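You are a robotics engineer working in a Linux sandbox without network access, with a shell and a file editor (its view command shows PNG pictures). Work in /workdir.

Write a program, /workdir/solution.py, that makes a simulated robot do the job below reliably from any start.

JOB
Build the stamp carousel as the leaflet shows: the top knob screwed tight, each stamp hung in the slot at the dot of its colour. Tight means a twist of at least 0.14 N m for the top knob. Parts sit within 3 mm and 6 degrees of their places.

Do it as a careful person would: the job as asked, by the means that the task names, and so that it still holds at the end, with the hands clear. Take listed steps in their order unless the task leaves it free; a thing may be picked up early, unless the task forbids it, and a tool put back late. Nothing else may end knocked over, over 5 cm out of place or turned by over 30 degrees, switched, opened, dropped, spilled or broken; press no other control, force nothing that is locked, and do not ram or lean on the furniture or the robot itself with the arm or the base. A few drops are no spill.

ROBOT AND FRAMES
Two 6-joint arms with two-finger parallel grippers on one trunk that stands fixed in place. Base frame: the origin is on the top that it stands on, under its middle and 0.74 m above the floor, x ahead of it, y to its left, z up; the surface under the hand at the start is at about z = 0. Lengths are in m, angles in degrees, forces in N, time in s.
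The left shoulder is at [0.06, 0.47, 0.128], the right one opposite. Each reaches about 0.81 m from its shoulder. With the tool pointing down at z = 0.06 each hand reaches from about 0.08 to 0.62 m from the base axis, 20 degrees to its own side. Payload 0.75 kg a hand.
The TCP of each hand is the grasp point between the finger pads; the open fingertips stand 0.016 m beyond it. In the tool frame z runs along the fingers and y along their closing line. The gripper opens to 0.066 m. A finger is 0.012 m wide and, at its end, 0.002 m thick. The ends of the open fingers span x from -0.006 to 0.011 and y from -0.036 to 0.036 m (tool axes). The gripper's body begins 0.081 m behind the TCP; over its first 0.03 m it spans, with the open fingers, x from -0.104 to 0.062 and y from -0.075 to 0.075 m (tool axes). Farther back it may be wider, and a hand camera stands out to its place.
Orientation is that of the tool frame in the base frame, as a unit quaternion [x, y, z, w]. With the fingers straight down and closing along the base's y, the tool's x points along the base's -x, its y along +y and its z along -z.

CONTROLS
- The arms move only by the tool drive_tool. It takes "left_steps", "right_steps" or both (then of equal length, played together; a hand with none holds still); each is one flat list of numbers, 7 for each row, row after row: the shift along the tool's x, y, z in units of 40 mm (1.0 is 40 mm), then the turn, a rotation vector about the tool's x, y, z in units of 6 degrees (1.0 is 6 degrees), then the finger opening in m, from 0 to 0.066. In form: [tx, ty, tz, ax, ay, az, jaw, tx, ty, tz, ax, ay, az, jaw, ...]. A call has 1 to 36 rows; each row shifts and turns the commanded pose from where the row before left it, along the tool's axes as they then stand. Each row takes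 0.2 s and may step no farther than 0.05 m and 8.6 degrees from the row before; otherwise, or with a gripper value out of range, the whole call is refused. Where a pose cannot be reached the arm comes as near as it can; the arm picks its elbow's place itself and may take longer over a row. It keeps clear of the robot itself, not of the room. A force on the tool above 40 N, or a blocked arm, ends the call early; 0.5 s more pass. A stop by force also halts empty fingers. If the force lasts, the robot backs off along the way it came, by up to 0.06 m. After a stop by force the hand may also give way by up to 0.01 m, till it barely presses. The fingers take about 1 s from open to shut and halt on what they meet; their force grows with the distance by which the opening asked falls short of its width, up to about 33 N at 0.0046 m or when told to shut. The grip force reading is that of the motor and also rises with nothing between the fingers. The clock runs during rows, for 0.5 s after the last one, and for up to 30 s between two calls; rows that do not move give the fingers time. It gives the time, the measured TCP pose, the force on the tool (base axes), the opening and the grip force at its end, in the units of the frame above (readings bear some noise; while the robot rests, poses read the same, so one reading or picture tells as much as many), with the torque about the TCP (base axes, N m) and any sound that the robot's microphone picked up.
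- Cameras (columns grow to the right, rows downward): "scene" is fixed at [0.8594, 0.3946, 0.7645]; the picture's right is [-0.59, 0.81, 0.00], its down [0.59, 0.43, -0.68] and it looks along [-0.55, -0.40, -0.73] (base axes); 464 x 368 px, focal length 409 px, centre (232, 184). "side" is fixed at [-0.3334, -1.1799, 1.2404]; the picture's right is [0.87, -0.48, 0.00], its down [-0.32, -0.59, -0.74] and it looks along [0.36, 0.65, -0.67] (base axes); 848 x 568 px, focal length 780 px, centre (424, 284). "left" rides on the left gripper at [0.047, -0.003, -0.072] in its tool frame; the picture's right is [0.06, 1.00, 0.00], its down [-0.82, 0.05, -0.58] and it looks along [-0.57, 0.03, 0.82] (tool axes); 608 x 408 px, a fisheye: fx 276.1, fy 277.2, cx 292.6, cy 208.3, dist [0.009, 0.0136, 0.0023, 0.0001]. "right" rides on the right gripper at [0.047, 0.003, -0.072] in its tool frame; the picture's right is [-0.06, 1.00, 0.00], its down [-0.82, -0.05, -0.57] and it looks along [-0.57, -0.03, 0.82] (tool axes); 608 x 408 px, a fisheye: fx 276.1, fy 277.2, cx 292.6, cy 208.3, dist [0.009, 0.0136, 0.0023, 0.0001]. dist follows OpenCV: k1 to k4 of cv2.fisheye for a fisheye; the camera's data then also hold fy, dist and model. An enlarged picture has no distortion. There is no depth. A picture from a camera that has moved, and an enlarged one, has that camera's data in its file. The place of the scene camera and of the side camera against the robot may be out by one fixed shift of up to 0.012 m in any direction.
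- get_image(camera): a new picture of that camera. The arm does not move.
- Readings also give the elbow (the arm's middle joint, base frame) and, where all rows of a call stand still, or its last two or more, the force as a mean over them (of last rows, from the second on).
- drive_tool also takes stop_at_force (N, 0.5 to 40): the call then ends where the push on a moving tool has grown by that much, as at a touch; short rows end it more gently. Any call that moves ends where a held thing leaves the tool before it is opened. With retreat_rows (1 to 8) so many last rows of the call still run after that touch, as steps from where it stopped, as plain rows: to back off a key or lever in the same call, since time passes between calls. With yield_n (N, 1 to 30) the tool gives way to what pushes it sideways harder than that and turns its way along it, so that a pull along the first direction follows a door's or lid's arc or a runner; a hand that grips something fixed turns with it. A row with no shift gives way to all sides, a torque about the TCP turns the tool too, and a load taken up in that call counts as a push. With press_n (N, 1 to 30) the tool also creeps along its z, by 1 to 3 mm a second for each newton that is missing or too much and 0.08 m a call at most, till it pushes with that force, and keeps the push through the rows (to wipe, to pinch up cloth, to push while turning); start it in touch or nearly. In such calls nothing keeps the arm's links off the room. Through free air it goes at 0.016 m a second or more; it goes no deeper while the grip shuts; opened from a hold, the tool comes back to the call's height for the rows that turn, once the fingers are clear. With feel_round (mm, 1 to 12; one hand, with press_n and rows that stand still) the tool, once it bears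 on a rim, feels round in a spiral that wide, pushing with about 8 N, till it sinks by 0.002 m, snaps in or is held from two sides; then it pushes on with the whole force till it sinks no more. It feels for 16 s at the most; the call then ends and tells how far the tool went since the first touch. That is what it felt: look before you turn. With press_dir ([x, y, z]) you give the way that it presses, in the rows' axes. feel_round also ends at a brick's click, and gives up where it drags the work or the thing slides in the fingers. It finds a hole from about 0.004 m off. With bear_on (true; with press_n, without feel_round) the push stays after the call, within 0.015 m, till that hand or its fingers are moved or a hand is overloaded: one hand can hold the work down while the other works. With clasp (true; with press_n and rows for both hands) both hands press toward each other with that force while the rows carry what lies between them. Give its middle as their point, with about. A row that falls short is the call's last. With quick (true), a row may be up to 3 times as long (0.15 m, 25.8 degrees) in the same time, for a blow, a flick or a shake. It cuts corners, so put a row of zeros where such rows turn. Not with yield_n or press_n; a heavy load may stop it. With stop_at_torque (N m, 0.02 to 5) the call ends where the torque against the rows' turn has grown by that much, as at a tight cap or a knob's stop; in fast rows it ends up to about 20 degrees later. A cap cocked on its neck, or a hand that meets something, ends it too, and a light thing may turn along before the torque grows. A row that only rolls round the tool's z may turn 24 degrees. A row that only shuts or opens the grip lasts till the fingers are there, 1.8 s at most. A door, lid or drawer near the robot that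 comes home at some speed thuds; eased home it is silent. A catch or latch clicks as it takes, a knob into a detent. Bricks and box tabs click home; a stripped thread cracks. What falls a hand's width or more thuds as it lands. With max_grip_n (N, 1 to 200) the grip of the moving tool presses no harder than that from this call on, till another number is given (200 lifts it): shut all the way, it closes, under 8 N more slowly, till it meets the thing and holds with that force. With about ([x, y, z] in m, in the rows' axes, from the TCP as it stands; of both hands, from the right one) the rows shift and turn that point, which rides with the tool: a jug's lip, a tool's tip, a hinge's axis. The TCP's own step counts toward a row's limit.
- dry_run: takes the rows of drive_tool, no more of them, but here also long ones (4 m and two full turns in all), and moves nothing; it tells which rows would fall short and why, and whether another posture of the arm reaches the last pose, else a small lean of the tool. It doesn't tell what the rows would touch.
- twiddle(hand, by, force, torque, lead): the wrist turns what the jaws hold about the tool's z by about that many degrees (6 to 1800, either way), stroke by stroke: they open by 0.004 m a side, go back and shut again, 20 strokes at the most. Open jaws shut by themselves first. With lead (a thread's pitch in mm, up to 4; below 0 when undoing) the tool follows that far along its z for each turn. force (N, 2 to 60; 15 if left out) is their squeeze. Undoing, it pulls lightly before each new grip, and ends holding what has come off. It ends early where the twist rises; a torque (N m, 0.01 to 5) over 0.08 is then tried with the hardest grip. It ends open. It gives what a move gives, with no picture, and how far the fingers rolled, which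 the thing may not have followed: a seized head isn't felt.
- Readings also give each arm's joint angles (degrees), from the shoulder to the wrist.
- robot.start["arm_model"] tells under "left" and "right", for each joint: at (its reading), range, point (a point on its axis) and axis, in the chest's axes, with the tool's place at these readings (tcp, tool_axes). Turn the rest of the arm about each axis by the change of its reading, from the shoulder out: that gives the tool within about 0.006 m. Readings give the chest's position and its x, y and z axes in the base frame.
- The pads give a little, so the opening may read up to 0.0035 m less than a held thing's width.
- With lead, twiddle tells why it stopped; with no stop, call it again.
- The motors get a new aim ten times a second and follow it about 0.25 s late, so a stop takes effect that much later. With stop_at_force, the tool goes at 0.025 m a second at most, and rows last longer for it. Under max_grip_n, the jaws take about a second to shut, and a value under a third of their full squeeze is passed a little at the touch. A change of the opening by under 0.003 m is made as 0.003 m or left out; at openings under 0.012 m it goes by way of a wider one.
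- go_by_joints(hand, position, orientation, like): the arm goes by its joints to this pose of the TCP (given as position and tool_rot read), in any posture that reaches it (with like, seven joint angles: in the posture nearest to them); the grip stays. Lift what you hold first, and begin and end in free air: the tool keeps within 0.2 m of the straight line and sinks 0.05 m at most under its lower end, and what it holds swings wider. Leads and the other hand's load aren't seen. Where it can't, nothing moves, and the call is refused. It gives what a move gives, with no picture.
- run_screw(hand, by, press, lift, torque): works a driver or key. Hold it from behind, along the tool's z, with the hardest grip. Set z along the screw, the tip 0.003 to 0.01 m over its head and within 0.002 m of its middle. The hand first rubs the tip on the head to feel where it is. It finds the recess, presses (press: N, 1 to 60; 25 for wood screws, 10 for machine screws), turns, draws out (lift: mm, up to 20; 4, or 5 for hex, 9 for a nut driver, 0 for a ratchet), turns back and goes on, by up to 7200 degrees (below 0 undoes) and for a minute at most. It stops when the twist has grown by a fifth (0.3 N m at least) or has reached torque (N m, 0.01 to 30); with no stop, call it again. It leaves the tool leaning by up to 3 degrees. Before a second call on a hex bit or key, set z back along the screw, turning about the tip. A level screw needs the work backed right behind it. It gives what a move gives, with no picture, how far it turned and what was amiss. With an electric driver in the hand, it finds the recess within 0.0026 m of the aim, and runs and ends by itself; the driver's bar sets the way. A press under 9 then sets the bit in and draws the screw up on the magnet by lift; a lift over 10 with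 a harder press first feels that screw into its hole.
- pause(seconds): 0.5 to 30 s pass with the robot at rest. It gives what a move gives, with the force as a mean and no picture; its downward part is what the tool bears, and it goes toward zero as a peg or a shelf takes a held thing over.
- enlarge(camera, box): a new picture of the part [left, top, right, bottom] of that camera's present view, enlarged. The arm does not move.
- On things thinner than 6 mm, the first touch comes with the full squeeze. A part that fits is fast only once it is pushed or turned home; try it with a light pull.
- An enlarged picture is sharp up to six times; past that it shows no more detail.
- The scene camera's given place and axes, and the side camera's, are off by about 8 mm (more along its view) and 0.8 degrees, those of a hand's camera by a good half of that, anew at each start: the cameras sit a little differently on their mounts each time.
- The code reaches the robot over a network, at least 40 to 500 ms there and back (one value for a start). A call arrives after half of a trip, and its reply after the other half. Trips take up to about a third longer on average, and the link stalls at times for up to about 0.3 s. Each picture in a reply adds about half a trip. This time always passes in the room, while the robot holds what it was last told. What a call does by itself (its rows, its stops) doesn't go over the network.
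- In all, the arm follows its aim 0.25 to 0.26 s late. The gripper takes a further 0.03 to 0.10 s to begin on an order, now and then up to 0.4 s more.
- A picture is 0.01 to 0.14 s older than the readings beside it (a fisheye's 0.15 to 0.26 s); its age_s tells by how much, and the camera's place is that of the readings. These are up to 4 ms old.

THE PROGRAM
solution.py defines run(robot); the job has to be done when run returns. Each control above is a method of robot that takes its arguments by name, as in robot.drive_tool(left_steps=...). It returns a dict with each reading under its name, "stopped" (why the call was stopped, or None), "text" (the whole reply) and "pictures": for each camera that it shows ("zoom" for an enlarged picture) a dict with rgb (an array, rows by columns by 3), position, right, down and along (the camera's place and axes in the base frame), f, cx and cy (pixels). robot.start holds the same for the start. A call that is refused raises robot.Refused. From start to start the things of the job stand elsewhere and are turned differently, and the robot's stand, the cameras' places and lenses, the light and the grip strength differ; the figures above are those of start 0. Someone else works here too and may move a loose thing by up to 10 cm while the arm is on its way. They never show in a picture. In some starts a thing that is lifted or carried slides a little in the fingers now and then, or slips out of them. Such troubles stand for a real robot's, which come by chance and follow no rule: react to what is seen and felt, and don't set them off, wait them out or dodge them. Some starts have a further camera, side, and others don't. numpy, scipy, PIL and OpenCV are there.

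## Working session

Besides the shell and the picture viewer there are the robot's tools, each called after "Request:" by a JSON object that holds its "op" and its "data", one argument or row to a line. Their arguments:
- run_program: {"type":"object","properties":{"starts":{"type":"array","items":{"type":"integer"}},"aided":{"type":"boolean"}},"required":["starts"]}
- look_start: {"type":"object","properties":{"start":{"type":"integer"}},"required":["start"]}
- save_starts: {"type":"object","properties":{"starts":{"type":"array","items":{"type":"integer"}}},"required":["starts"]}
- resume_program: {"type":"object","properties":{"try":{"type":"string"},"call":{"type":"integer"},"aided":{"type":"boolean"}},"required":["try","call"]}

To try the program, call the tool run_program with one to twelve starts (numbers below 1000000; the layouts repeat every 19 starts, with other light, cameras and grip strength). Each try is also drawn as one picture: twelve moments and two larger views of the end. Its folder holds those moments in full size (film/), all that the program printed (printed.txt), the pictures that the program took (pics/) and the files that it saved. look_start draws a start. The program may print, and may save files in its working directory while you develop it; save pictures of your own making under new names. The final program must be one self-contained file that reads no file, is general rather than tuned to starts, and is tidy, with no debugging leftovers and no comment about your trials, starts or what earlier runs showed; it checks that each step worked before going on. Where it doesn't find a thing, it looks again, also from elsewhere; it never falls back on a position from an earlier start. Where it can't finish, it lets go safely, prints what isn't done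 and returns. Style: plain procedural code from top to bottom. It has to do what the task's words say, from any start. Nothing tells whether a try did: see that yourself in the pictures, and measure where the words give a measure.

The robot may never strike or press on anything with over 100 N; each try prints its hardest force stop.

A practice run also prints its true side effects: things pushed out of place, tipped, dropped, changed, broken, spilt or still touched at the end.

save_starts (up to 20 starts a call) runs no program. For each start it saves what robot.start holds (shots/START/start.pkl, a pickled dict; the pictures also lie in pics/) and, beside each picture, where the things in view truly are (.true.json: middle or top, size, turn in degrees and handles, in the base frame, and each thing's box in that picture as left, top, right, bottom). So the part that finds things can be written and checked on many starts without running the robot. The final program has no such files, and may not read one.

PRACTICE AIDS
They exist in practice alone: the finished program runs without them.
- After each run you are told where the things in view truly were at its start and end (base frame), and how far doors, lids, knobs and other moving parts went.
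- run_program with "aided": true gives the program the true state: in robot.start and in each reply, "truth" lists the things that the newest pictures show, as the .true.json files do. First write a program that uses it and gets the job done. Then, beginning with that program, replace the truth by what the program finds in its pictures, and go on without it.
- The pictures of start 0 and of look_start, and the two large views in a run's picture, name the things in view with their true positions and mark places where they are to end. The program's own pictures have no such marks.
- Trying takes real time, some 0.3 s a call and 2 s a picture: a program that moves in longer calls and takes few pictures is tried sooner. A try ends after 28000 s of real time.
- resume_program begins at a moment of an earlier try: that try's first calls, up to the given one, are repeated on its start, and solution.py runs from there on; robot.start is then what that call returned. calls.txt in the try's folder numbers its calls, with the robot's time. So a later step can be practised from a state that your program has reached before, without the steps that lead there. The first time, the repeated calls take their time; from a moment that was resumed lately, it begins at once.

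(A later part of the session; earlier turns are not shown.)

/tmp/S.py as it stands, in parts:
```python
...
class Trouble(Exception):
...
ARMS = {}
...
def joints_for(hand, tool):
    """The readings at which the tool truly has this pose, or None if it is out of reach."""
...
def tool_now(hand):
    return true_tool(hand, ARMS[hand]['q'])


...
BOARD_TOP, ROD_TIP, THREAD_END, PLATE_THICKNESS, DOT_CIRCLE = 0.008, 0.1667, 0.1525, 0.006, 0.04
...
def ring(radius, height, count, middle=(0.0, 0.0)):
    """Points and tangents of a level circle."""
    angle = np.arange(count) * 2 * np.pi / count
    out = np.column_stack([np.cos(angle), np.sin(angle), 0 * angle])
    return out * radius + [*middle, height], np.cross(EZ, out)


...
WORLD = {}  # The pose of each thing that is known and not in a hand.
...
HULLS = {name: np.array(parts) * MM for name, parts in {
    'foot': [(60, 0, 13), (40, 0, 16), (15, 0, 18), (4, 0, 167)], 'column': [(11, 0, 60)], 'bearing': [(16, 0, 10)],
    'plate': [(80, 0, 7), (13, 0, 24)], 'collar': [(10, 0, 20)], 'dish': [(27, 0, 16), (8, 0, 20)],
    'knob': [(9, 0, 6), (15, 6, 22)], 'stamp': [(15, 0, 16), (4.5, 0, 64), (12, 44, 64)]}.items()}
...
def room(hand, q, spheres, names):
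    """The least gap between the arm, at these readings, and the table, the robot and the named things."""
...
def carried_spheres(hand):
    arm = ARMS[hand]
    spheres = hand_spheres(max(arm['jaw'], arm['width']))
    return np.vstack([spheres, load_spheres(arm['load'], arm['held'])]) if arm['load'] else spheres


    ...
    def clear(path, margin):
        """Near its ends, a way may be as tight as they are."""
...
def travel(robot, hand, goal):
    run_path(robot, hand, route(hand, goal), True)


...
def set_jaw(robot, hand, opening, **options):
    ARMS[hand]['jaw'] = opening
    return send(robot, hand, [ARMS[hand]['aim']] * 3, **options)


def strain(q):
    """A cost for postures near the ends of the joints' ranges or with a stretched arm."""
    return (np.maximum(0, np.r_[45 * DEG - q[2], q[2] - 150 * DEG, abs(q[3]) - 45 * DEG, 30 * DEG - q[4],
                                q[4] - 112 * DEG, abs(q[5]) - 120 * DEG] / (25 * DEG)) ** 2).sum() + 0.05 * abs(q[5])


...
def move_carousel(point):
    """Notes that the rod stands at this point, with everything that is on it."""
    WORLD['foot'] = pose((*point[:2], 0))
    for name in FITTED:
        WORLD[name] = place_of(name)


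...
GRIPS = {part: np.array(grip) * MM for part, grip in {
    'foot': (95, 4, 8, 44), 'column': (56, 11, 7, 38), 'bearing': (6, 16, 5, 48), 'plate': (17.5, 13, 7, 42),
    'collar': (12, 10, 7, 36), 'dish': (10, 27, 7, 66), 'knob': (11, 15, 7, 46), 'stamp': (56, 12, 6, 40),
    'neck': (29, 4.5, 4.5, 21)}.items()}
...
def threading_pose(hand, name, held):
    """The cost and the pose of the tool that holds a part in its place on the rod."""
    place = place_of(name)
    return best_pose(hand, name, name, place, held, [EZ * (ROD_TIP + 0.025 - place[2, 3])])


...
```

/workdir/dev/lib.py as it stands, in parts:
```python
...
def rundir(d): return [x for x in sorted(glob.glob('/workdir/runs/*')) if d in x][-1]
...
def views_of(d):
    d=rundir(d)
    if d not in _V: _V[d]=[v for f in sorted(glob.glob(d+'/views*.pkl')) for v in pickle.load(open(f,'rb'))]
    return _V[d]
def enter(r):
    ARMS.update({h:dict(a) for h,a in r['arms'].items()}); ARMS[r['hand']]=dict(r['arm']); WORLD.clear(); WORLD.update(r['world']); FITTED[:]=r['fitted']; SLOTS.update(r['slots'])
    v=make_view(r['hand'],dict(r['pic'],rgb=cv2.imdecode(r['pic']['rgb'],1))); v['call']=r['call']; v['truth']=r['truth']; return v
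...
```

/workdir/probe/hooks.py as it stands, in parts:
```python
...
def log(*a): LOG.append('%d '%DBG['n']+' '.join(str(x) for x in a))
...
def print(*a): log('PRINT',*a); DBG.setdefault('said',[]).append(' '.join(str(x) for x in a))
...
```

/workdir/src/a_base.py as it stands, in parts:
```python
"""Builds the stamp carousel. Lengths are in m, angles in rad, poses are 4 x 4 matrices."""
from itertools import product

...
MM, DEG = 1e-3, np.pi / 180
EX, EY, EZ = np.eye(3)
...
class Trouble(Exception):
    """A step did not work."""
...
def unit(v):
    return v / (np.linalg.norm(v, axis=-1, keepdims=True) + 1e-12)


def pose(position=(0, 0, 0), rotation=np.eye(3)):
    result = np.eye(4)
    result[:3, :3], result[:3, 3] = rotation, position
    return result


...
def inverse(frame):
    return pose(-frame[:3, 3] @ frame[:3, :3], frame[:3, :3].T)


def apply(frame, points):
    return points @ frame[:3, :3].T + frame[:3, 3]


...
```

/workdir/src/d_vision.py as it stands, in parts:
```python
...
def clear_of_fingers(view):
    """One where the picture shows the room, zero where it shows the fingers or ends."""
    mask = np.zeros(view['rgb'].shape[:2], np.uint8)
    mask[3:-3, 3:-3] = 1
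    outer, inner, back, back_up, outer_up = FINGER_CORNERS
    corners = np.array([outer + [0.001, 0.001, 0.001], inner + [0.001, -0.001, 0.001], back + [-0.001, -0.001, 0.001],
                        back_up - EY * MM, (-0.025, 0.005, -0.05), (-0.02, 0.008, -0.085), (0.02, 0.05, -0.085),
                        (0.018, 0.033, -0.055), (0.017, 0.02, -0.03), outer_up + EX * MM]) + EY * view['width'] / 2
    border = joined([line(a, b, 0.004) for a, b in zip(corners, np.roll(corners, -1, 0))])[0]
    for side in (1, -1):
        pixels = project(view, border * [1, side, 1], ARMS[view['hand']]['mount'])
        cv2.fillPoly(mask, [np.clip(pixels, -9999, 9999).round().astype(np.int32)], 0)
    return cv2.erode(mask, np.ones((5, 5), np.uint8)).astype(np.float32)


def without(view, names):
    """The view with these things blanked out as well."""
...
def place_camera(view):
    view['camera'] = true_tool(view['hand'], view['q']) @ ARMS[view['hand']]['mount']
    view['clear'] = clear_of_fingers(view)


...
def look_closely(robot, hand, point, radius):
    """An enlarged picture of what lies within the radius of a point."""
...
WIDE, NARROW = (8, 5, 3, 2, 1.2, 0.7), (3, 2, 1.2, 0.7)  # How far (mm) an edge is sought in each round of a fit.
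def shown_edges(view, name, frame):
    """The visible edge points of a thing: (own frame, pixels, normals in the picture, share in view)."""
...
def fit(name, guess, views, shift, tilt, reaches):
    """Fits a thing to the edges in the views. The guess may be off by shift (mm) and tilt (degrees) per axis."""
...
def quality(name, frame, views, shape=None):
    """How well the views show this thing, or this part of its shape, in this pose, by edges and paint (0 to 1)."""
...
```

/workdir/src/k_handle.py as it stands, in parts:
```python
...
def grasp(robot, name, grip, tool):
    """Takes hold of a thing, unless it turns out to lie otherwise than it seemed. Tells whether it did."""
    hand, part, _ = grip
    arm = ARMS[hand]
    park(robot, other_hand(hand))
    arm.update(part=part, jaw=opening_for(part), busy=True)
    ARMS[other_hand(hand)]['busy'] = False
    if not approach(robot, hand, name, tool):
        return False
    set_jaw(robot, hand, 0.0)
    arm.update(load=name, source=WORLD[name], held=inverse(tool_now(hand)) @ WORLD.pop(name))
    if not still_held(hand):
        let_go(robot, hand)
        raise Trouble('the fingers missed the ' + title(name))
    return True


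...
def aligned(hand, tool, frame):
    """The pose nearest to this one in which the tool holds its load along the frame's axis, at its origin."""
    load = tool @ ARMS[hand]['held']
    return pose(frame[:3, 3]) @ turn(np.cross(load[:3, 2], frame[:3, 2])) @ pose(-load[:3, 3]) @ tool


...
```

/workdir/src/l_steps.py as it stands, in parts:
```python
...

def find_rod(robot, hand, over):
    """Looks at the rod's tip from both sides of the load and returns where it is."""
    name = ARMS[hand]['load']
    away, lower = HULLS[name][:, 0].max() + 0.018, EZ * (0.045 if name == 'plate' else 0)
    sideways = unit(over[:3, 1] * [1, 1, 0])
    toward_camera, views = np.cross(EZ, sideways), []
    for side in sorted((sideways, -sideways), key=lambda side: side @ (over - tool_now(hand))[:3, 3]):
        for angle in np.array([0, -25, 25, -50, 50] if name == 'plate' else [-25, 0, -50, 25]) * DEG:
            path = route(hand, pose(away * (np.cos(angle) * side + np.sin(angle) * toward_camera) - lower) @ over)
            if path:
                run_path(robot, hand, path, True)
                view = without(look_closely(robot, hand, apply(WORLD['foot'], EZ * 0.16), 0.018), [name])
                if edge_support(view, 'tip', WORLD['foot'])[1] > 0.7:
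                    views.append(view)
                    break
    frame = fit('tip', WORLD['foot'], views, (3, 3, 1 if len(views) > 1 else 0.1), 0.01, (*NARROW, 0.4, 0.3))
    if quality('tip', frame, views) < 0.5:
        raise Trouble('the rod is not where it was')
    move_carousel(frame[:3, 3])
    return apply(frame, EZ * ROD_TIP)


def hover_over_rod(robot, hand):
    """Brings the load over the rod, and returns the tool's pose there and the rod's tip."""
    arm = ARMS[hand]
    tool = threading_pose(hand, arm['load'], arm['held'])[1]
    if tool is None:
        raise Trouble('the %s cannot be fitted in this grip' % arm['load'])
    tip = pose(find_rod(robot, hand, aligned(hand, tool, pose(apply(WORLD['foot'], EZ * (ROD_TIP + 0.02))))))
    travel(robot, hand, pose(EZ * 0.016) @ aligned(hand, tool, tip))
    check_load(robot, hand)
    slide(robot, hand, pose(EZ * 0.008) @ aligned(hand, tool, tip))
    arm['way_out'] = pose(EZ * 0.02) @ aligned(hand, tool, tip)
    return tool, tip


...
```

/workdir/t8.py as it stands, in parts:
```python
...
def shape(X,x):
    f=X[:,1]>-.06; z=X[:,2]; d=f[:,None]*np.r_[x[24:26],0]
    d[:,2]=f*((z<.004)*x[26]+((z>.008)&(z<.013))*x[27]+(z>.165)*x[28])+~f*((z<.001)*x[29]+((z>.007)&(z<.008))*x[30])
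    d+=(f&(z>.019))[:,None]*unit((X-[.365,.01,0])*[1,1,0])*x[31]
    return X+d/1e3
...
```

View /tmp/a.png

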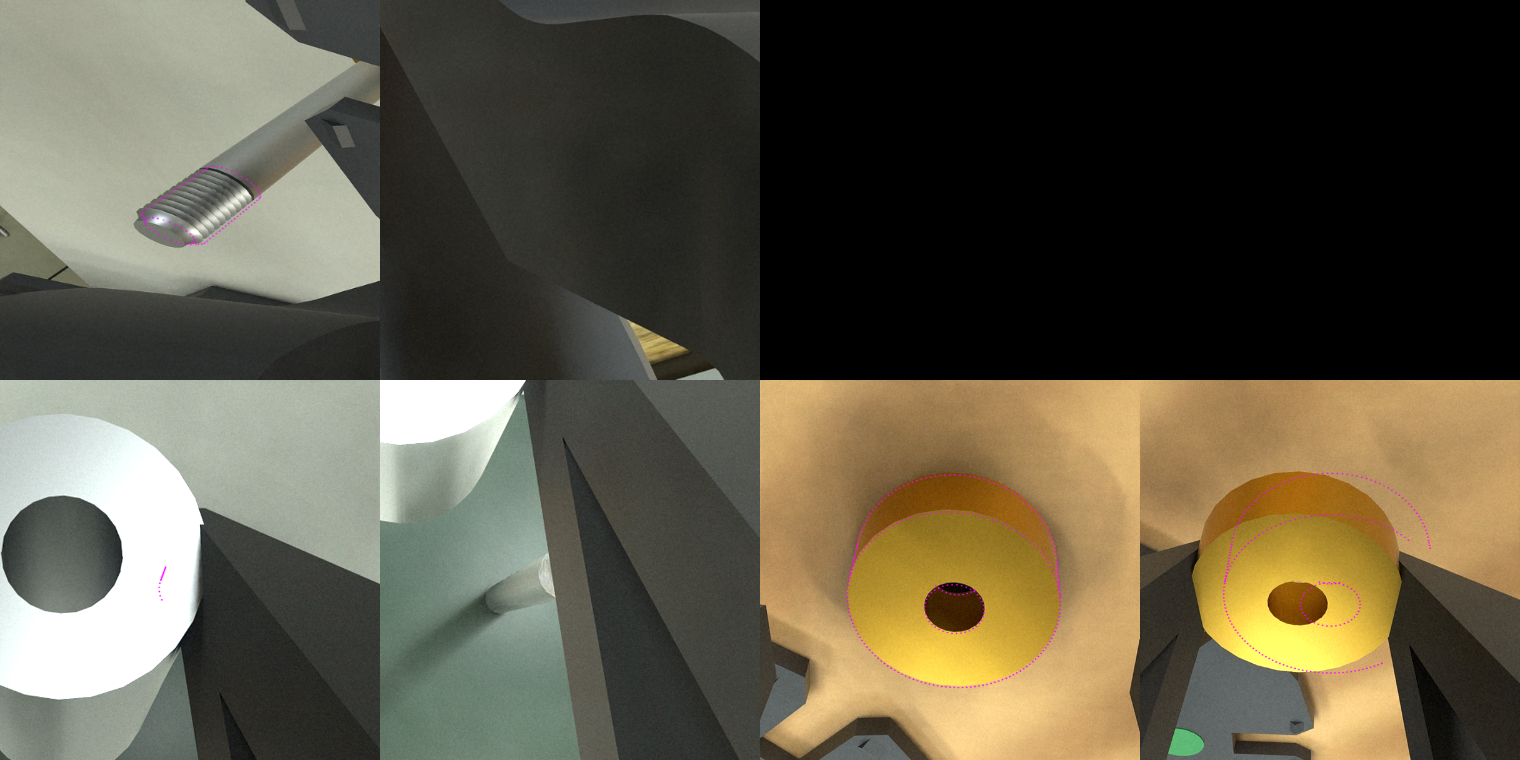

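```bash
cd /workdir && cat > e.py <<'E'
from dev.ed import *
sub('a_base.py','from itertools import product','from itertools import combinations, product')
sub('d_vision.py',"mask = np.zeros(view['rgb'].shape[:2], np.uint8)","mask = np.zeros(view['size'][::-1], np.uint8)")
cut('l_steps.py','def find_rod','def hover_over_rod','''def rod_lookouts(hand, over):
    """Two tool poses near this one from which the rod's tip shows past the load and the fingers, at a wide angle."""
    arm, spheres, spots = ARMS[hand], carried_spheres(hand), []
    view = dict(arm['lens'], hand=hand, q=arm['q'], width=arm['width'])
    place_camera(view)
    view['clear'] = cv2.erode(without(view, [arm['load']])['clear'], np.ones((13, 13), np.uint8))
    for gap in (0.018, 0.03, 0.045):
        for shift in ring(HULLS[arm['load']][:, 0].max() + gap, -0.045 * (arm['load'] == 'plate'), 36)[0]:
            q, view['camera'] = joints_for(hand, pose(shift) @ over), pose(shift) @ over @ arm['mount']
            sight = unit(apply(WORLD['foot'], EZ * ROD_TIP) - view['camera'][:3, 3])
            if q is not None and sight @ view['camera'][:3, 2] > 0.5 and \\
                    shown_edges(view, 'tip', WORLD['foot'])[3] == 1 and room(hand, q, spheres, WORLD) > 0.01:
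                spots.append((shift, sight, np.linalg.norm(shift) + 0.01 * strain(q)))
    if len(spots) < 2:
        raise Trouble('the rod cannot be seen past the ' + arm['load'])

    def cost(pair):
        shifts, sights, efforts = zip(*pair)
        return 0.06 / (np.linalg.norm(np.cross(*sights)) + 0.01) + np.linalg.norm(sum(shifts)) + sum(efforts)

    tools = [pose(shift) @ over for shift, _, _ in min(combinations(spots, 2), key=cost)]
    return sorted(tools, key=lambda tool: np.linalg.norm((tool - tool_now(hand))[:3, 3]))


def find_rod(robot, hand, over):
    """Looks at the rod's tip from two sides and returns where it is."""
    views = []
    for tool in rod_lookouts(hand, over):
        travel(robot, hand, tool)
        view = look_closely(robot, hand, apply(WORLD['foot'], EZ * 0.16), 0.018)
        views.append(without(view, [ARMS[hand]['load']]))
    fits = [fit('tip', pose(shift) @ WORLD['foot'], views, (3, 3, 2), 0.01, (*NARROW, 0.4, 0.3))
            for shift in np.vstack([np.zeros(3), np.eye(3), -np.eye(3)]) * 2 * MM]
    frame = max(fits, key=lambda frame: quality('tip', frame, views))
    if quality('tip', frame, views) < 0.5:
        raise Trouble('the rod is not where it was')
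    move_carousel(frame[:3, 3])
    return apply(frame, EZ * ROD_TIP)


''')
sub('k_handle.py','''    set_jaw(robot, hand, 0.0)
    arm.update(load=name, source=WORLD[name], held=inverse(tool_now(hand)) @ WORLD.pop(name))
''','''    held = inverse(tool_now(hand)) @ WORLD[name]
    set_jaw(robot, hand, 0.0)
    arm.update(load=name, source=WORLD.pop(name), held=pose(-EY * apply(held, EZ * GRIPS[part][0])) @ held)
''')
E
python e.py; cat > t70.py <<'E'
"""rod lookouts and rod fits for all logged rod looks"""
from dev.lib import *
import dev.lib as LB
for d in sys.argv[1:]:
    L=open(rundir(d)+'/log.txt').read().split('\n'); R={r['call']:r for r in views_of(d)}
    for l in L:
        if '  rod ' in l or 'rod is not' in l:
            c=int(l.split()[0]); vs=[]
            for k in (c-2,c):
                v=enter(R[k]); h=v['hand']; a=ARMS[h]; vs.append(without(v,[a['load']]))
            over=aligned(h,threading_pose(h,a['load'],a['held'])[1],pose(apply(WORLD['foot'],EZ*(ROD_TIP+.02)))); t0=time.time()
            T=rod_lookouts(h,over); tip=apply(WORLD['foot'],EZ*ROD_TIP); s=[unit(tip-(t@a['mount'])[:3,3]) for t in T]
            fits=[fit('tip',pose(sh)@WORLD['foot'],vs,(3,3,2),.01,(*NARROW,.4,.3)) for sh in np.vstack([np.zeros(3),np.eye(3),-np.eye(3)])*2*MM]; q=[quality('tip',f,vs) for f in fits]; b=int(np.argmax(q))
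            print(d[9:],c,a['load'],*[((t-over)[:3,3]@over[:3,:2]/MM).round() for t in T],'%.0f'%(np.arccos(s[0]@s[1])/DEG),'q %.2f %.2f'%(q[0],q[b]),((fits[b]-fits[0])[:3,3]/MM).round(1) if q[b]>q[0]+.03 else '')
    LB._V.clear()
E
python t70.py 036_start{80,84,87,89}
```

```text
80 65 column [  3. -41.] [-3. 41.] 32 q 0.77 0.78 
80 97 bearing [  1. -34.] [-1. 34.] 35 q 0.71 0.71 
80 128 plate [-19. -92.] [26. 97.] 106 q 0.71 0.73 
80 163 plate [18. 98.] [-26. -90.] 109 q 0.65 0.66 
80 200 plate [13. 98.] [-22. -92.] 109 q 0.71 0.71 
80 237 plate [12. 98.] [-21. -92.] 110 q 0.68 0.69 
84 65 column [ -0. -41.] [ 0. 41.] 31 q 0.81 0.82 
84 132 column [-3. 41.] [  3. -41.] 30 q 0.75 0.76 
84 161 bearing [  1. -34.] [-1. 34.] 34 q 0.78 0.78 
84 188 plate [-10. -95.] [17. 98.] 103 q 0.68 0.68 
84 222 collar [  2. -40.] [-2. 40.] 39 q 0.85 0.85 
84 252 dish [-12.  43.] [ -4. -45.] 39 q 0.88 0.88 
84 282 knob [-2. 45.] [ -6. -45.] 39 q 0.87 0.87 
87 81 column [20. 10.] [41. -9.] 12 q 0.00 0.00 
87 119 column [-1. 41.] [  1. -41.] 32 q 0.78 0.79 
87 181 bearing [ -1. -34.] [ 1. 34.] 34 q 0.71 0.71 
87 212 plate [106.  -8.] [ 3. 98.] 60 q 0.69 0.69 
87 244 collar [  0. -40.] [-0. 40.] 39 q 0.81 0.81 
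87 274 dish [-11.  44.] [ -4. -45.] 43 q 0.84 0.84 
87 302 knob [-1. 45.] [  1. -45.] 42 q 0.78 0.78 
89 51 column [ -5. -41.] [ 5. 41.] 29 q 0.80 0.80 
89 95 bearing [ -8. -45.] [ 8. 45.] 40 q 0.75 0.75 
89 125 plate [  3. -97.] [20. 98.] 90 q 0.67 0.68 
89 153 collar [ -7. -39.] [ 7. 39.] 35 q 0.88 0.88 
89 182 dish [-12.  43.] [ -3. -45.] 42 q 0.85 0.85 
89 212 knob [-7. 45.] [ -1. -45.] 41 q 0.81 0.82 
```

```bash
cd /workdir && grep -B32 "PRINT Trying" runs/036_start84/log.txt | cut -c1-190; echo; grep -B7 -A3 "PRINT Trying" runs/036_start{92,82,89,78}/log.txt | cut -c15-150
```

```text
65   rod [242.6 -45.4 167.0] moved [0.5 0.1 0.3] sup 0.83
67   load column [0.1 0.0 -0.3][-0.0 0.0 0.1] True sup 0.85
68   slide l [242 -45 239] short [-0.6 0.7 1.0][-0.2 -0.1 -0.0] [5 -13 4] w19.2 g33
69   slide l [242 -45 234] short [0.0 -0.6 1.6][0.1 -0.0 0.1] [4 -14 3] w19.2 g33
70   slide l [242 -45 234] short [0.1 -1.1 -0.2][0.0 -0.0 0.1] [-4 10 -6] w19.2 g33
71   slide l [242 -45 234] short [0.1 -1.1 -0.2][0.0 -0.0 0.1] [-3 11 -6] w19.2 g33
72   slide l [242 -45 234] short [0.1 -1.0 -0.9][0.0 -0.0 0.1] [-2 10 -6] w19.2 g33
73   slide l [242 -45 224] short [0.0 1.2 -2.3][0.3 0.3 0.1] [2 -3 3] w19.2 g33
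74   load column [2.2 0.3 -1.3][-0.2 2.8 0.4] True sup 0.86
76   load column [0.7 0.1 -0.5][-0.0 0.9 0.1] True sup 0.86
77 STOPPED drive_tool stopped in row 10 (left hand): the force on the tool changed by as much as was asked; the commanded pose now lies on the row's line, as far along as t
77 TEXT stopped in row 10 (left hand): the force on the tool changed by as much as was asked; the commanded pose now lies on the
78   load column [3.0 0.0 -2.2][-0.0 3.7 0.0] True sup 0.87
79 drive_tool t=219 ['the left tool went since the first touch: [-0.0001, 0.0011, -0.0042]'] [-4 13 4] w18.9 g33
79 TEXT the left tool went since the first touch: [-0.0001, 0.0011, -0.0042]
80 go_by_joints t=220 [] [-2 6 -5] w18.9 g33
81   load column [1.0 -0.0 -1.9][0.0 0.9 -0.0] True sup 0.87
82 STOPPED drive_tool stopped in row 9 (left hand): the force on the tool changed by as much as was asked; the commanded pose now lies on the row's line, as far along as th
83   load column [1.7 0.1 -1.6][-0.0 2.2 0.1] True sup 0.87
84 drive_tool t=242 ['the left tool went since the first touch: [0.0007, -0.0013, -0.0041]'] [-4 10 10] w18.9 g33
85 go_by_joints t=243 [] [-4 9 -4] w18.9 g33
86   load column [1.6 0.0 -2.9][-0.0 1.7 0.0] True sup 0.87
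87 STOPPED drive_tool stopped in row 9 (left hand): the force on the tool changed by as much as was asked; the commanded pose now lies on the row's line, as far along as th
88   load column [1.3 0.0 -1.4][-0.0 2.1 0.0] True sup 0.87
89 drive_tool t=264 ['the left tool went since the first touch: [0.0022, -0.0042, -0.0034]'] [-0 3 11] w18.9 g33
90 go_by_joints t=265 [] [-3 7 -3] w18.9 g33
91   load column [1.9 -0.1 -3.9][0.0 2.7 -0.1] True sup 0.85
92 STOPPED drive_tool stopped in row 9 (left hand): the force on the tool changed by as much as was asked; the commanded pose now lies on the row's line, as far along as th
93   load column [1.7 -0.1 -2.5][0.0 3.0 -0.2] True sup 0.84
94 drive_tool t=287 ['the left tool went since the first touch: [-0.0008, 0.0014, -0.0066]'] [0 -2 7] w18.9 g33
95 go_by_joints t=288 [] [-3 9 -3] w18.9 g33
96   load column [-0.2 0.1 -1.4][-0.0 -0.4 0.1] True sup 0.83
96 PRINT Trying again: the column sticks on the rod

92/log.txt-183   load collar [0.0 0.0 -0.1][-0.1 -0.1 -0.1] True sup 0.51
92/log.txt-184   jaw 36 [-0 3 -1] w36.3 g0
92/log.txt-185   slide l [201 -21 193] short [0.7 -2.3 -1.5][-0.3 -0.1 -0.0] [-2 11 -6] w36.3 g0
92/log.txt-186   carousel [0.0 -0.4 0.9] tilt[0.2 0.2] yaw 0.1 sup 0.85
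92/log.txt-187   noted collar True [-0.1 0.4 1.5] sup 0.80
92/log.txt-187 ===== dish t=397 cpu=174 wall=1513
92/log.txt-187  carry dish ('right', 'dish') lean 0 from [337 -342 18] [0.00 0.00 1.00] rest None
92/log.txt:187 PRINT Trying again: there is no free way for the left hand
92/log.txt-188   slide l [192 10 280] short [0.7 -1.6 -2.0][0.2 -0.1 -0.2] [-0 0 -5] w36.3 g0
92/log.txt-203   carousel [-0.4 -0.7 -0.7] tilt[-0.1 0.2] yaw -0.0 sup 0.80
92/log.txt-203   noted dish False None sup -0.02

82/log.txt-82 ===== bearing t=213 cpu=164 wall=1111
82/log.txt-82  carry bearing ('left', 'bearing') lean -15 from [397 283 10] [0.36 0.00 0.93] rest None
82/log.txt-84   refine bearing q 0.97 [0.8 -0.1 -0.1] [1.2 -0.5 -0.5]
82/log.txt-85   slide l [406 282 47] short [-1.0 0.6 -0.6][0.3 0.3 -0.2] [2 -0 3] w48.3 g0
82/log.txt-86   refine bearing q 0.06 [6.5 1.3 0.8] [18.2 -29.3 -7.4]
82/log.txt-86   refine bearing q 0.11 [-6.9 0.4 4.0] [0.0 0.0 -0.0]
82/log.txt-86   refine bearing q 0.06 [-0.9 -0.3 -0.1] [-2.3 -8.4 0.0]
82/log.txt:86 PRINT Trying again: the bearing is not where it was
82/log.txt-101   carousel [-0.2 0.0 0.6] tilt[0.0 0.2] yaw -0.0 sup 0.98
82/log.txt-101   noted bearing False None sup 0.00
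82/log.txt-101   review True missing []

89/log.txt-64   carousel [0.5 -0.3 0.7] tilt[0.2 -0.1] yaw 0.0 sup 0.63
89/log.txt-65   noted column True [0.2 0.2 0.8] sup 0.72
89/log.txt-65 ===== bearing t=155 cpu=148 wall=955
89/log.txt-65  carry bearing ('left', 'bearing') lean -15 from [305 360 10] [-0.02 0.23 0.97] rest None
89/log.txt-67   refine bearing q 0.28 [0.5 1.7 5.1] [48.1 -5.5 2.5]
89/log.txt-67   refine bearing q 0.04 [0.3 -0.6 4.0] [0.0 -0.0 0.0]
89/log.txt-67   refine bearing q 0.05 [0.3 1.8 4.2] [0.0 -0.0 0.0]
89/log.txt:67 PRINT Trying again: the bearing is not where it was
89/log.txt-82   carousel [-0.9 0.2 -0.8] tilt[-0.0 0.1] yaw -0.0 sup 0.94
89/log.txt-82   noted bearing False None sup -0.09
89/log.txt-82   review True missing []

78/log.txt-8 TEXT taken
78/log.txt-38 survey missing [] [5, 4, 3, 2, 1, 0, 7, 6]
78/log.txt-38 ===== column t=85 cpu=152 wall=837
78/log.txt-40   refine foot q -0.00 [0.6 -0.5 0.0] [-0.0 0.0 -0.0]
78/log.txt-40   refine foot q 0.80 [-0.6 3.1 0.3] [0.0 -0.1 0.0]
78/log.txt-40   refine foot q -0.03 [-0.2 0.3 0.0] [-0.0 0.1 0.0]
78/log.txt-41   slide l [357 19 162] short [-0.1 0.2 0.2][0.0 -0.3 -0.2] [6 -8 1] w43.9 g0
78/log.txt:41 PRINT Trying again: the foot has moved
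78/log.txt-56   carousel [-0.0 0.4 0.3] tilt[-0.1 0.1] yaw -0.0 sup 0.72
78/log.txt-56   noted column False None sup 0.06
78/log.txt-56   review True missing []
```

```bash
cd /workdir && wc -l src/*.py && cat src/a_base.py src/b_arm.py
```

```text
    60 src/a_base.py
   174 src/b_arm.py
   171 src/c_shapes.py
   244 src/d_vision.py
   245 src/e_find.py
   113 src/f_calib.py
   173 src/g_room.py
    99 src/h_survey.py
   127 src/i_carousel.py
   189 src/j_plan.py
   162 src/k_handle.py
   310 src/l_steps.py
   119 src/m_run.py
  2186 total
"""Builds the stamp carousel. Lengths are in m, angles in rad, poses are 4 x 4 matrices."""
from itertools import combinations, product

import cv2
import numpy as np
from scipy.optimize import linear_sum_assignment
from scipy.spatial.transform import Rotation

MM, DEG = 1e-3, np.pi / 180
EX, EY, EZ = np.eye(3)
SIDE = {'left': 1.0, 'right': -1.0}


class Trouble(Exception):
    """A step did not work."""


# ---------------------------------------------------------------- poses

def unit(v):
    return v / (np.linalg.norm(v, axis=-1, keepdims=True) + 1e-12)


def pose(position=(0, 0, 0), rotation=np.eye(3)):
    result = np.eye(4)
    result[:3, :3], result[:3, 3] = rotation, position
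    return result


def turn(rotvec):
    return pose(rotation=cv2.Rodrigues(np.asarray(rotvec, float))[0])


def inverse(frame):
    return pose(-frame[:3, 3] @ frame[:3, :3], frame[:3, :3].T)


def apply(frame, points):
    return points @ frame[:3, :3].T + frame[:3, 3]


def nudge(frame, step):
    """The frame shifted by step[:3] and turned about its origin by step[3:], in the outer axes."""
    return pose(frame[:3, 3] + step[:3], turn(step[3:])[:3, :3] @ frame[:3, :3])


def difference(start, end):
    """The step that nudges start to end."""
    rotation = end[:3, :3] @ start[:3, :3].T
    axis = (rotation[(2, 0, 1), (1, 2, 0)] - rotation[(1, 2, 0), (2, 0, 1)]) / 2
    sine, cosine = np.linalg.norm(axis), (np.trace(rotation) - 1) / 2
    rotvec = axis * np.arctan2(sine, cosine) / (sine + 1e-15) if cosine > 0 else cv2.Rodrigues(rotation)[0].ravel()
    return np.concatenate([end[:3, 3] - start[:3, 3], rotvec])


def pointing_down(position, yaw, pitch=0.0):
    """A tool pose with the fingers down and the camera facing along yaw; pitch makes it look steeper."""
    return pose(position) @ turn(EZ * yaw) @ turn(EY * (np.pi + pitch))


# ---------------------------------------------------------------- arms

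UPPER_ARM, FOREARM, WRIST_TO_TCP = np.array([0.0595, 0.0, 0.3]), 0.3, 0.1998
JOINT_LOW = np.array([-170, -98, 10, -110, 10, -170]) * DEG
JOINT_HIGH = np.array([170, 66, 168, 110, 122, 170]) * DEG
FRICTION_LAG = np.array([0.12, 0.6, 0.35, 0.17, 0.28, 0.08]) * DEG
OPEN = 0.066
ARMS = {}


def shoulder(hand):
    return np.array([0.06, 0.47 * SIDE[hand], 0.128])


def other_hand(hand):
    return 'left' if hand == 'right' else 'right'


def links(hand, q):
    """Frames of the upper arm, the forearm and the tool of an ideal arm."""
    s = SIDE[hand]
    upper = pose(shoulder(hand)) @ turn(-s * q[0] * EZ) @ turn(q[1] * EY)
    fore = upper @ pose(UPPER_ARM) @ turn((q[2] - np.pi / 2) * EY)
    wrist = fore @ pose(FOREARM * EX) @ turn(-s * q[3] * EX) @ turn(q[4] * EY) @ turn(-s * q[5] * EX)
    return upper, fore, wrist @ pose(WRIST_TO_TCP * EX) @ turn(np.pi / 2 * EY)


def ideal_joints(hand, tool):
    """Joint angles of an ideal arm for a tool pose, or None if it is too far away."""
    s = SIDE[hand]
    x, y, z = tool[:3, 3] - WRIST_TO_TCP * tool[:3, 2] - shoulder(hand)
    reach, upper = np.sqrt(x * x + y * y + z * z), np.linalg.norm(UPPER_ARM)
    if not 0.05 < reach < upper + FOREARM:
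        return None
    at_shoulder = np.arccos((upper ** 2 + reach ** 2 - FOREARM ** 2) / (2 * upper * reach))
    at_elbow = np.arccos((upper ** 2 + FOREARM ** 2 - reach ** 2) / (2 * upper * FOREARM))
    crook, heading = np.arctan2(UPPER_ARM[0], UPPER_ARM[2]), np.arctan2(y, x)
    lift = np.arctan2(np.hypot(x, y), z) - at_shoulder - crook
    bend = np.pi - at_elbow + crook
    m = (turn((np.pi / 2 - lift - bend) * EY) @ turn(-heading * EZ) @ tool @ turn(-np.pi / 2 * EY))
    return np.array([-s * heading, lift, bend, -s * np.arctan2(m[1, 0], -m[2, 0]),
                     np.arccos(np.clip(m[0, 0], -1, 1)), -s * np.arctan2(m[0, 1], m[0, 2])])


def stand(errors):
    return nudge(np.eye(4), errors[6:12])


def true_tool(hand, q, errors=None):
    """Where the tool is at these readings; errors are six joint offsets and the stand's misplacement."""
    errors = ARMS[hand]['errors'] if errors is None else errors
    return stand(errors) @ links(hand, q + errors[:6])[2]


def joints_for(hand, tool):
    """The readings at which the tool truly has this pose, or None if it is out of reach."""
    errors = ARMS[hand]['errors']
    q = ideal_joints(hand, inverse(stand(errors)) @ tool)
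    if q is None or np.any(q - errors[:6] < JOINT_LOW) or np.any(q - errors[:6] > JOINT_HIGH):
        return None
    return q - errors[:6]


def tool_now(hand):
    return true_tool(hand, ARMS[hand]['q'])


def read_tool(reply, hand):
    return pose(reply[hand + '_position'], Rotation.from_quat(reply[hand + '_tool_rot']).as_matrix())


def take_readings(reply, hand):
    """Notes the opening and the joint angles, which are read both directly and by way of the tool's pose."""
    coarse = np.delete(reply[hand + '_joint angles'], 2) * DEG
    fine = ideal_joints(hand, read_tool(reply, hand))
    agree = fine is not None and np.abs(fine - coarse).max() < 0.4 * DEG
    ARMS[hand].update(q=0.35 * fine + 0.65 * coarse if agree else coarse, width=reply[hand + '_gripper_width'])


def send(robot, hand, aims, **options):
    """Drives the commanded pose through the aims, a row each."""
    arm, rows = ARMS[hand], []
    for aim in aims:
        step = difference(np.eye(4), inverse(arm['aim']) @ aim)
        parts = int(max(np.linalg.norm(step[:3]) / 0.045, np.linalg.norm(step[3:]) / (8 * DEG))) + 1
        for k in range(1, parts + 1):
            row = difference(np.eye(4), inverse(nudge(np.eye(4), step * (k - 1) / parts))
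                             @ nudge(np.eye(4), step * k / parts))
            rows.append([*(row[:3] / 0.04), *(row[3:] / (6 * DEG)), arm['jaw']])
        arm['aim'] = aim
    for first in range(0, len(rows), 36):
        reply = robot.drive_tool(**{hand + '_steps': np.ravel(rows[first:first + 36]).tolist()}, **options)
        take_readings(reply, hand)
        if reply['stopped']:
            break
    return reply


def sag(hand, q):
    """How far the joints give way to gravity."""
    reach = np.linalg.norm((apply(links(hand, q)[2], -0.15 * EZ) - shoulder(hand))[:2])
    return ARMS[hand]['bias'] + np.array([0, 2.05 * reach, 0.45, 0, 0, 0]) * DEG


def follow(robot, hand, path, learn=True, **options):
    """Runs through joint angles, leading each joint by its sag and its friction."""
    arm, aims = ARMS[hand], []
    before = arm['q']
    for q in path:
        turning = np.abs(q - before) > 0.03 * DEG
        arm['order'] = np.where(turning, q - sag(hand, q) + np.sign(q - before) * FRICTION_LAG, arm['order'])
        before = np.where(turning, q, before)
        aims.append(links(hand, arm['order'])[2])
    reply = send(robot, hand, aims + aims[-1:], **options)
    if learn and not reply['stopped']:
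        arm['bias'] = arm['bias'] + 0.4 * (arm['q'] - path[-1])
    return reply


def eased(count):
    """Fractions of a way that start and end gently."""
    return (1 - np.cos(np.pi * np.arange(1, count + 1) / count)) / 2


def row_count(start, end, stride):
    step = difference(start, end)
    return 2 + int(1.5 * max(np.linalg.norm(step[:3]) / stride, np.linalg.norm(step[3:]) / (8 * DEG)))


def straight_path(hand, start, end, stride=0.03):
    """Joint angles along a straight line between two tool poses, or None if part of it is out of reach."""
    step = difference(start, end)
    path = [joints_for(hand, nudge(start, step * f)) for f in eased(row_count(start, end, stride))]
    if any(q is None for q in path) or np.abs(np.diff(path, axis=0)).max() > 60 * DEG:
        return None
    return path


def swing_path(hand, q_start, q_end):
    count = max(row_count(true_tool(hand, q_start), true_tool(hand, q_end), 0.04),
                int(np.abs(q_end - q_start).max() / (7 * DEG)))
    return [q_start + f * (q_end - q_start) for f in eased(count)]


def aim_is_lost(hand):
    """A call that stops early leaves the commanded pose at the measured one."""
    arm = ARMS[hand]
    arm.update(order=arm['q'], aim=links(hand, arm['q'])[2])


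def synchronise(robot, hand):
    """Makes the commanded pose a known one, right where the arm is."""
    arm = ARMS[hand]
    arm['order'] = arm['q'] - sag(hand, arm['q'])
    arm['aim'] = links(hand, arm['order'])[2]
    take_readings(robot.go_by_joints(
        hand=hand, position=arm['aim'][:3, 3].tolist(),
        orientation=Rotation.from_matrix(arm['aim'][:3, :3]).as_quat().tolist(),
        like=np.insert(arm['order'] / DEG, 2, 0.0).tolist()), hand)


def set_up_arm(robot, hand):
    tool, picture = read_tool(robot.start, hand), robot.start['pictures'][hand]
    mount = inverse(tool) @ given_camera(picture)
    ARMS[hand] = dict(errors=np.zeros(12), bias=np.zeros(6), aim=tool, jaw=OPEN, load=None, way_out=None, busy=False,
                      lens=lens_of(picture), given_mount=mount, mount=mount)
    take_readings(robot.start, hand)


def given_camera(picture):
    axes = np.column_stack([picture['right'], picture['down'], picture['along']])
    return pose(picture['position'], Rotation.from_matrix(axes).as_matrix())
```

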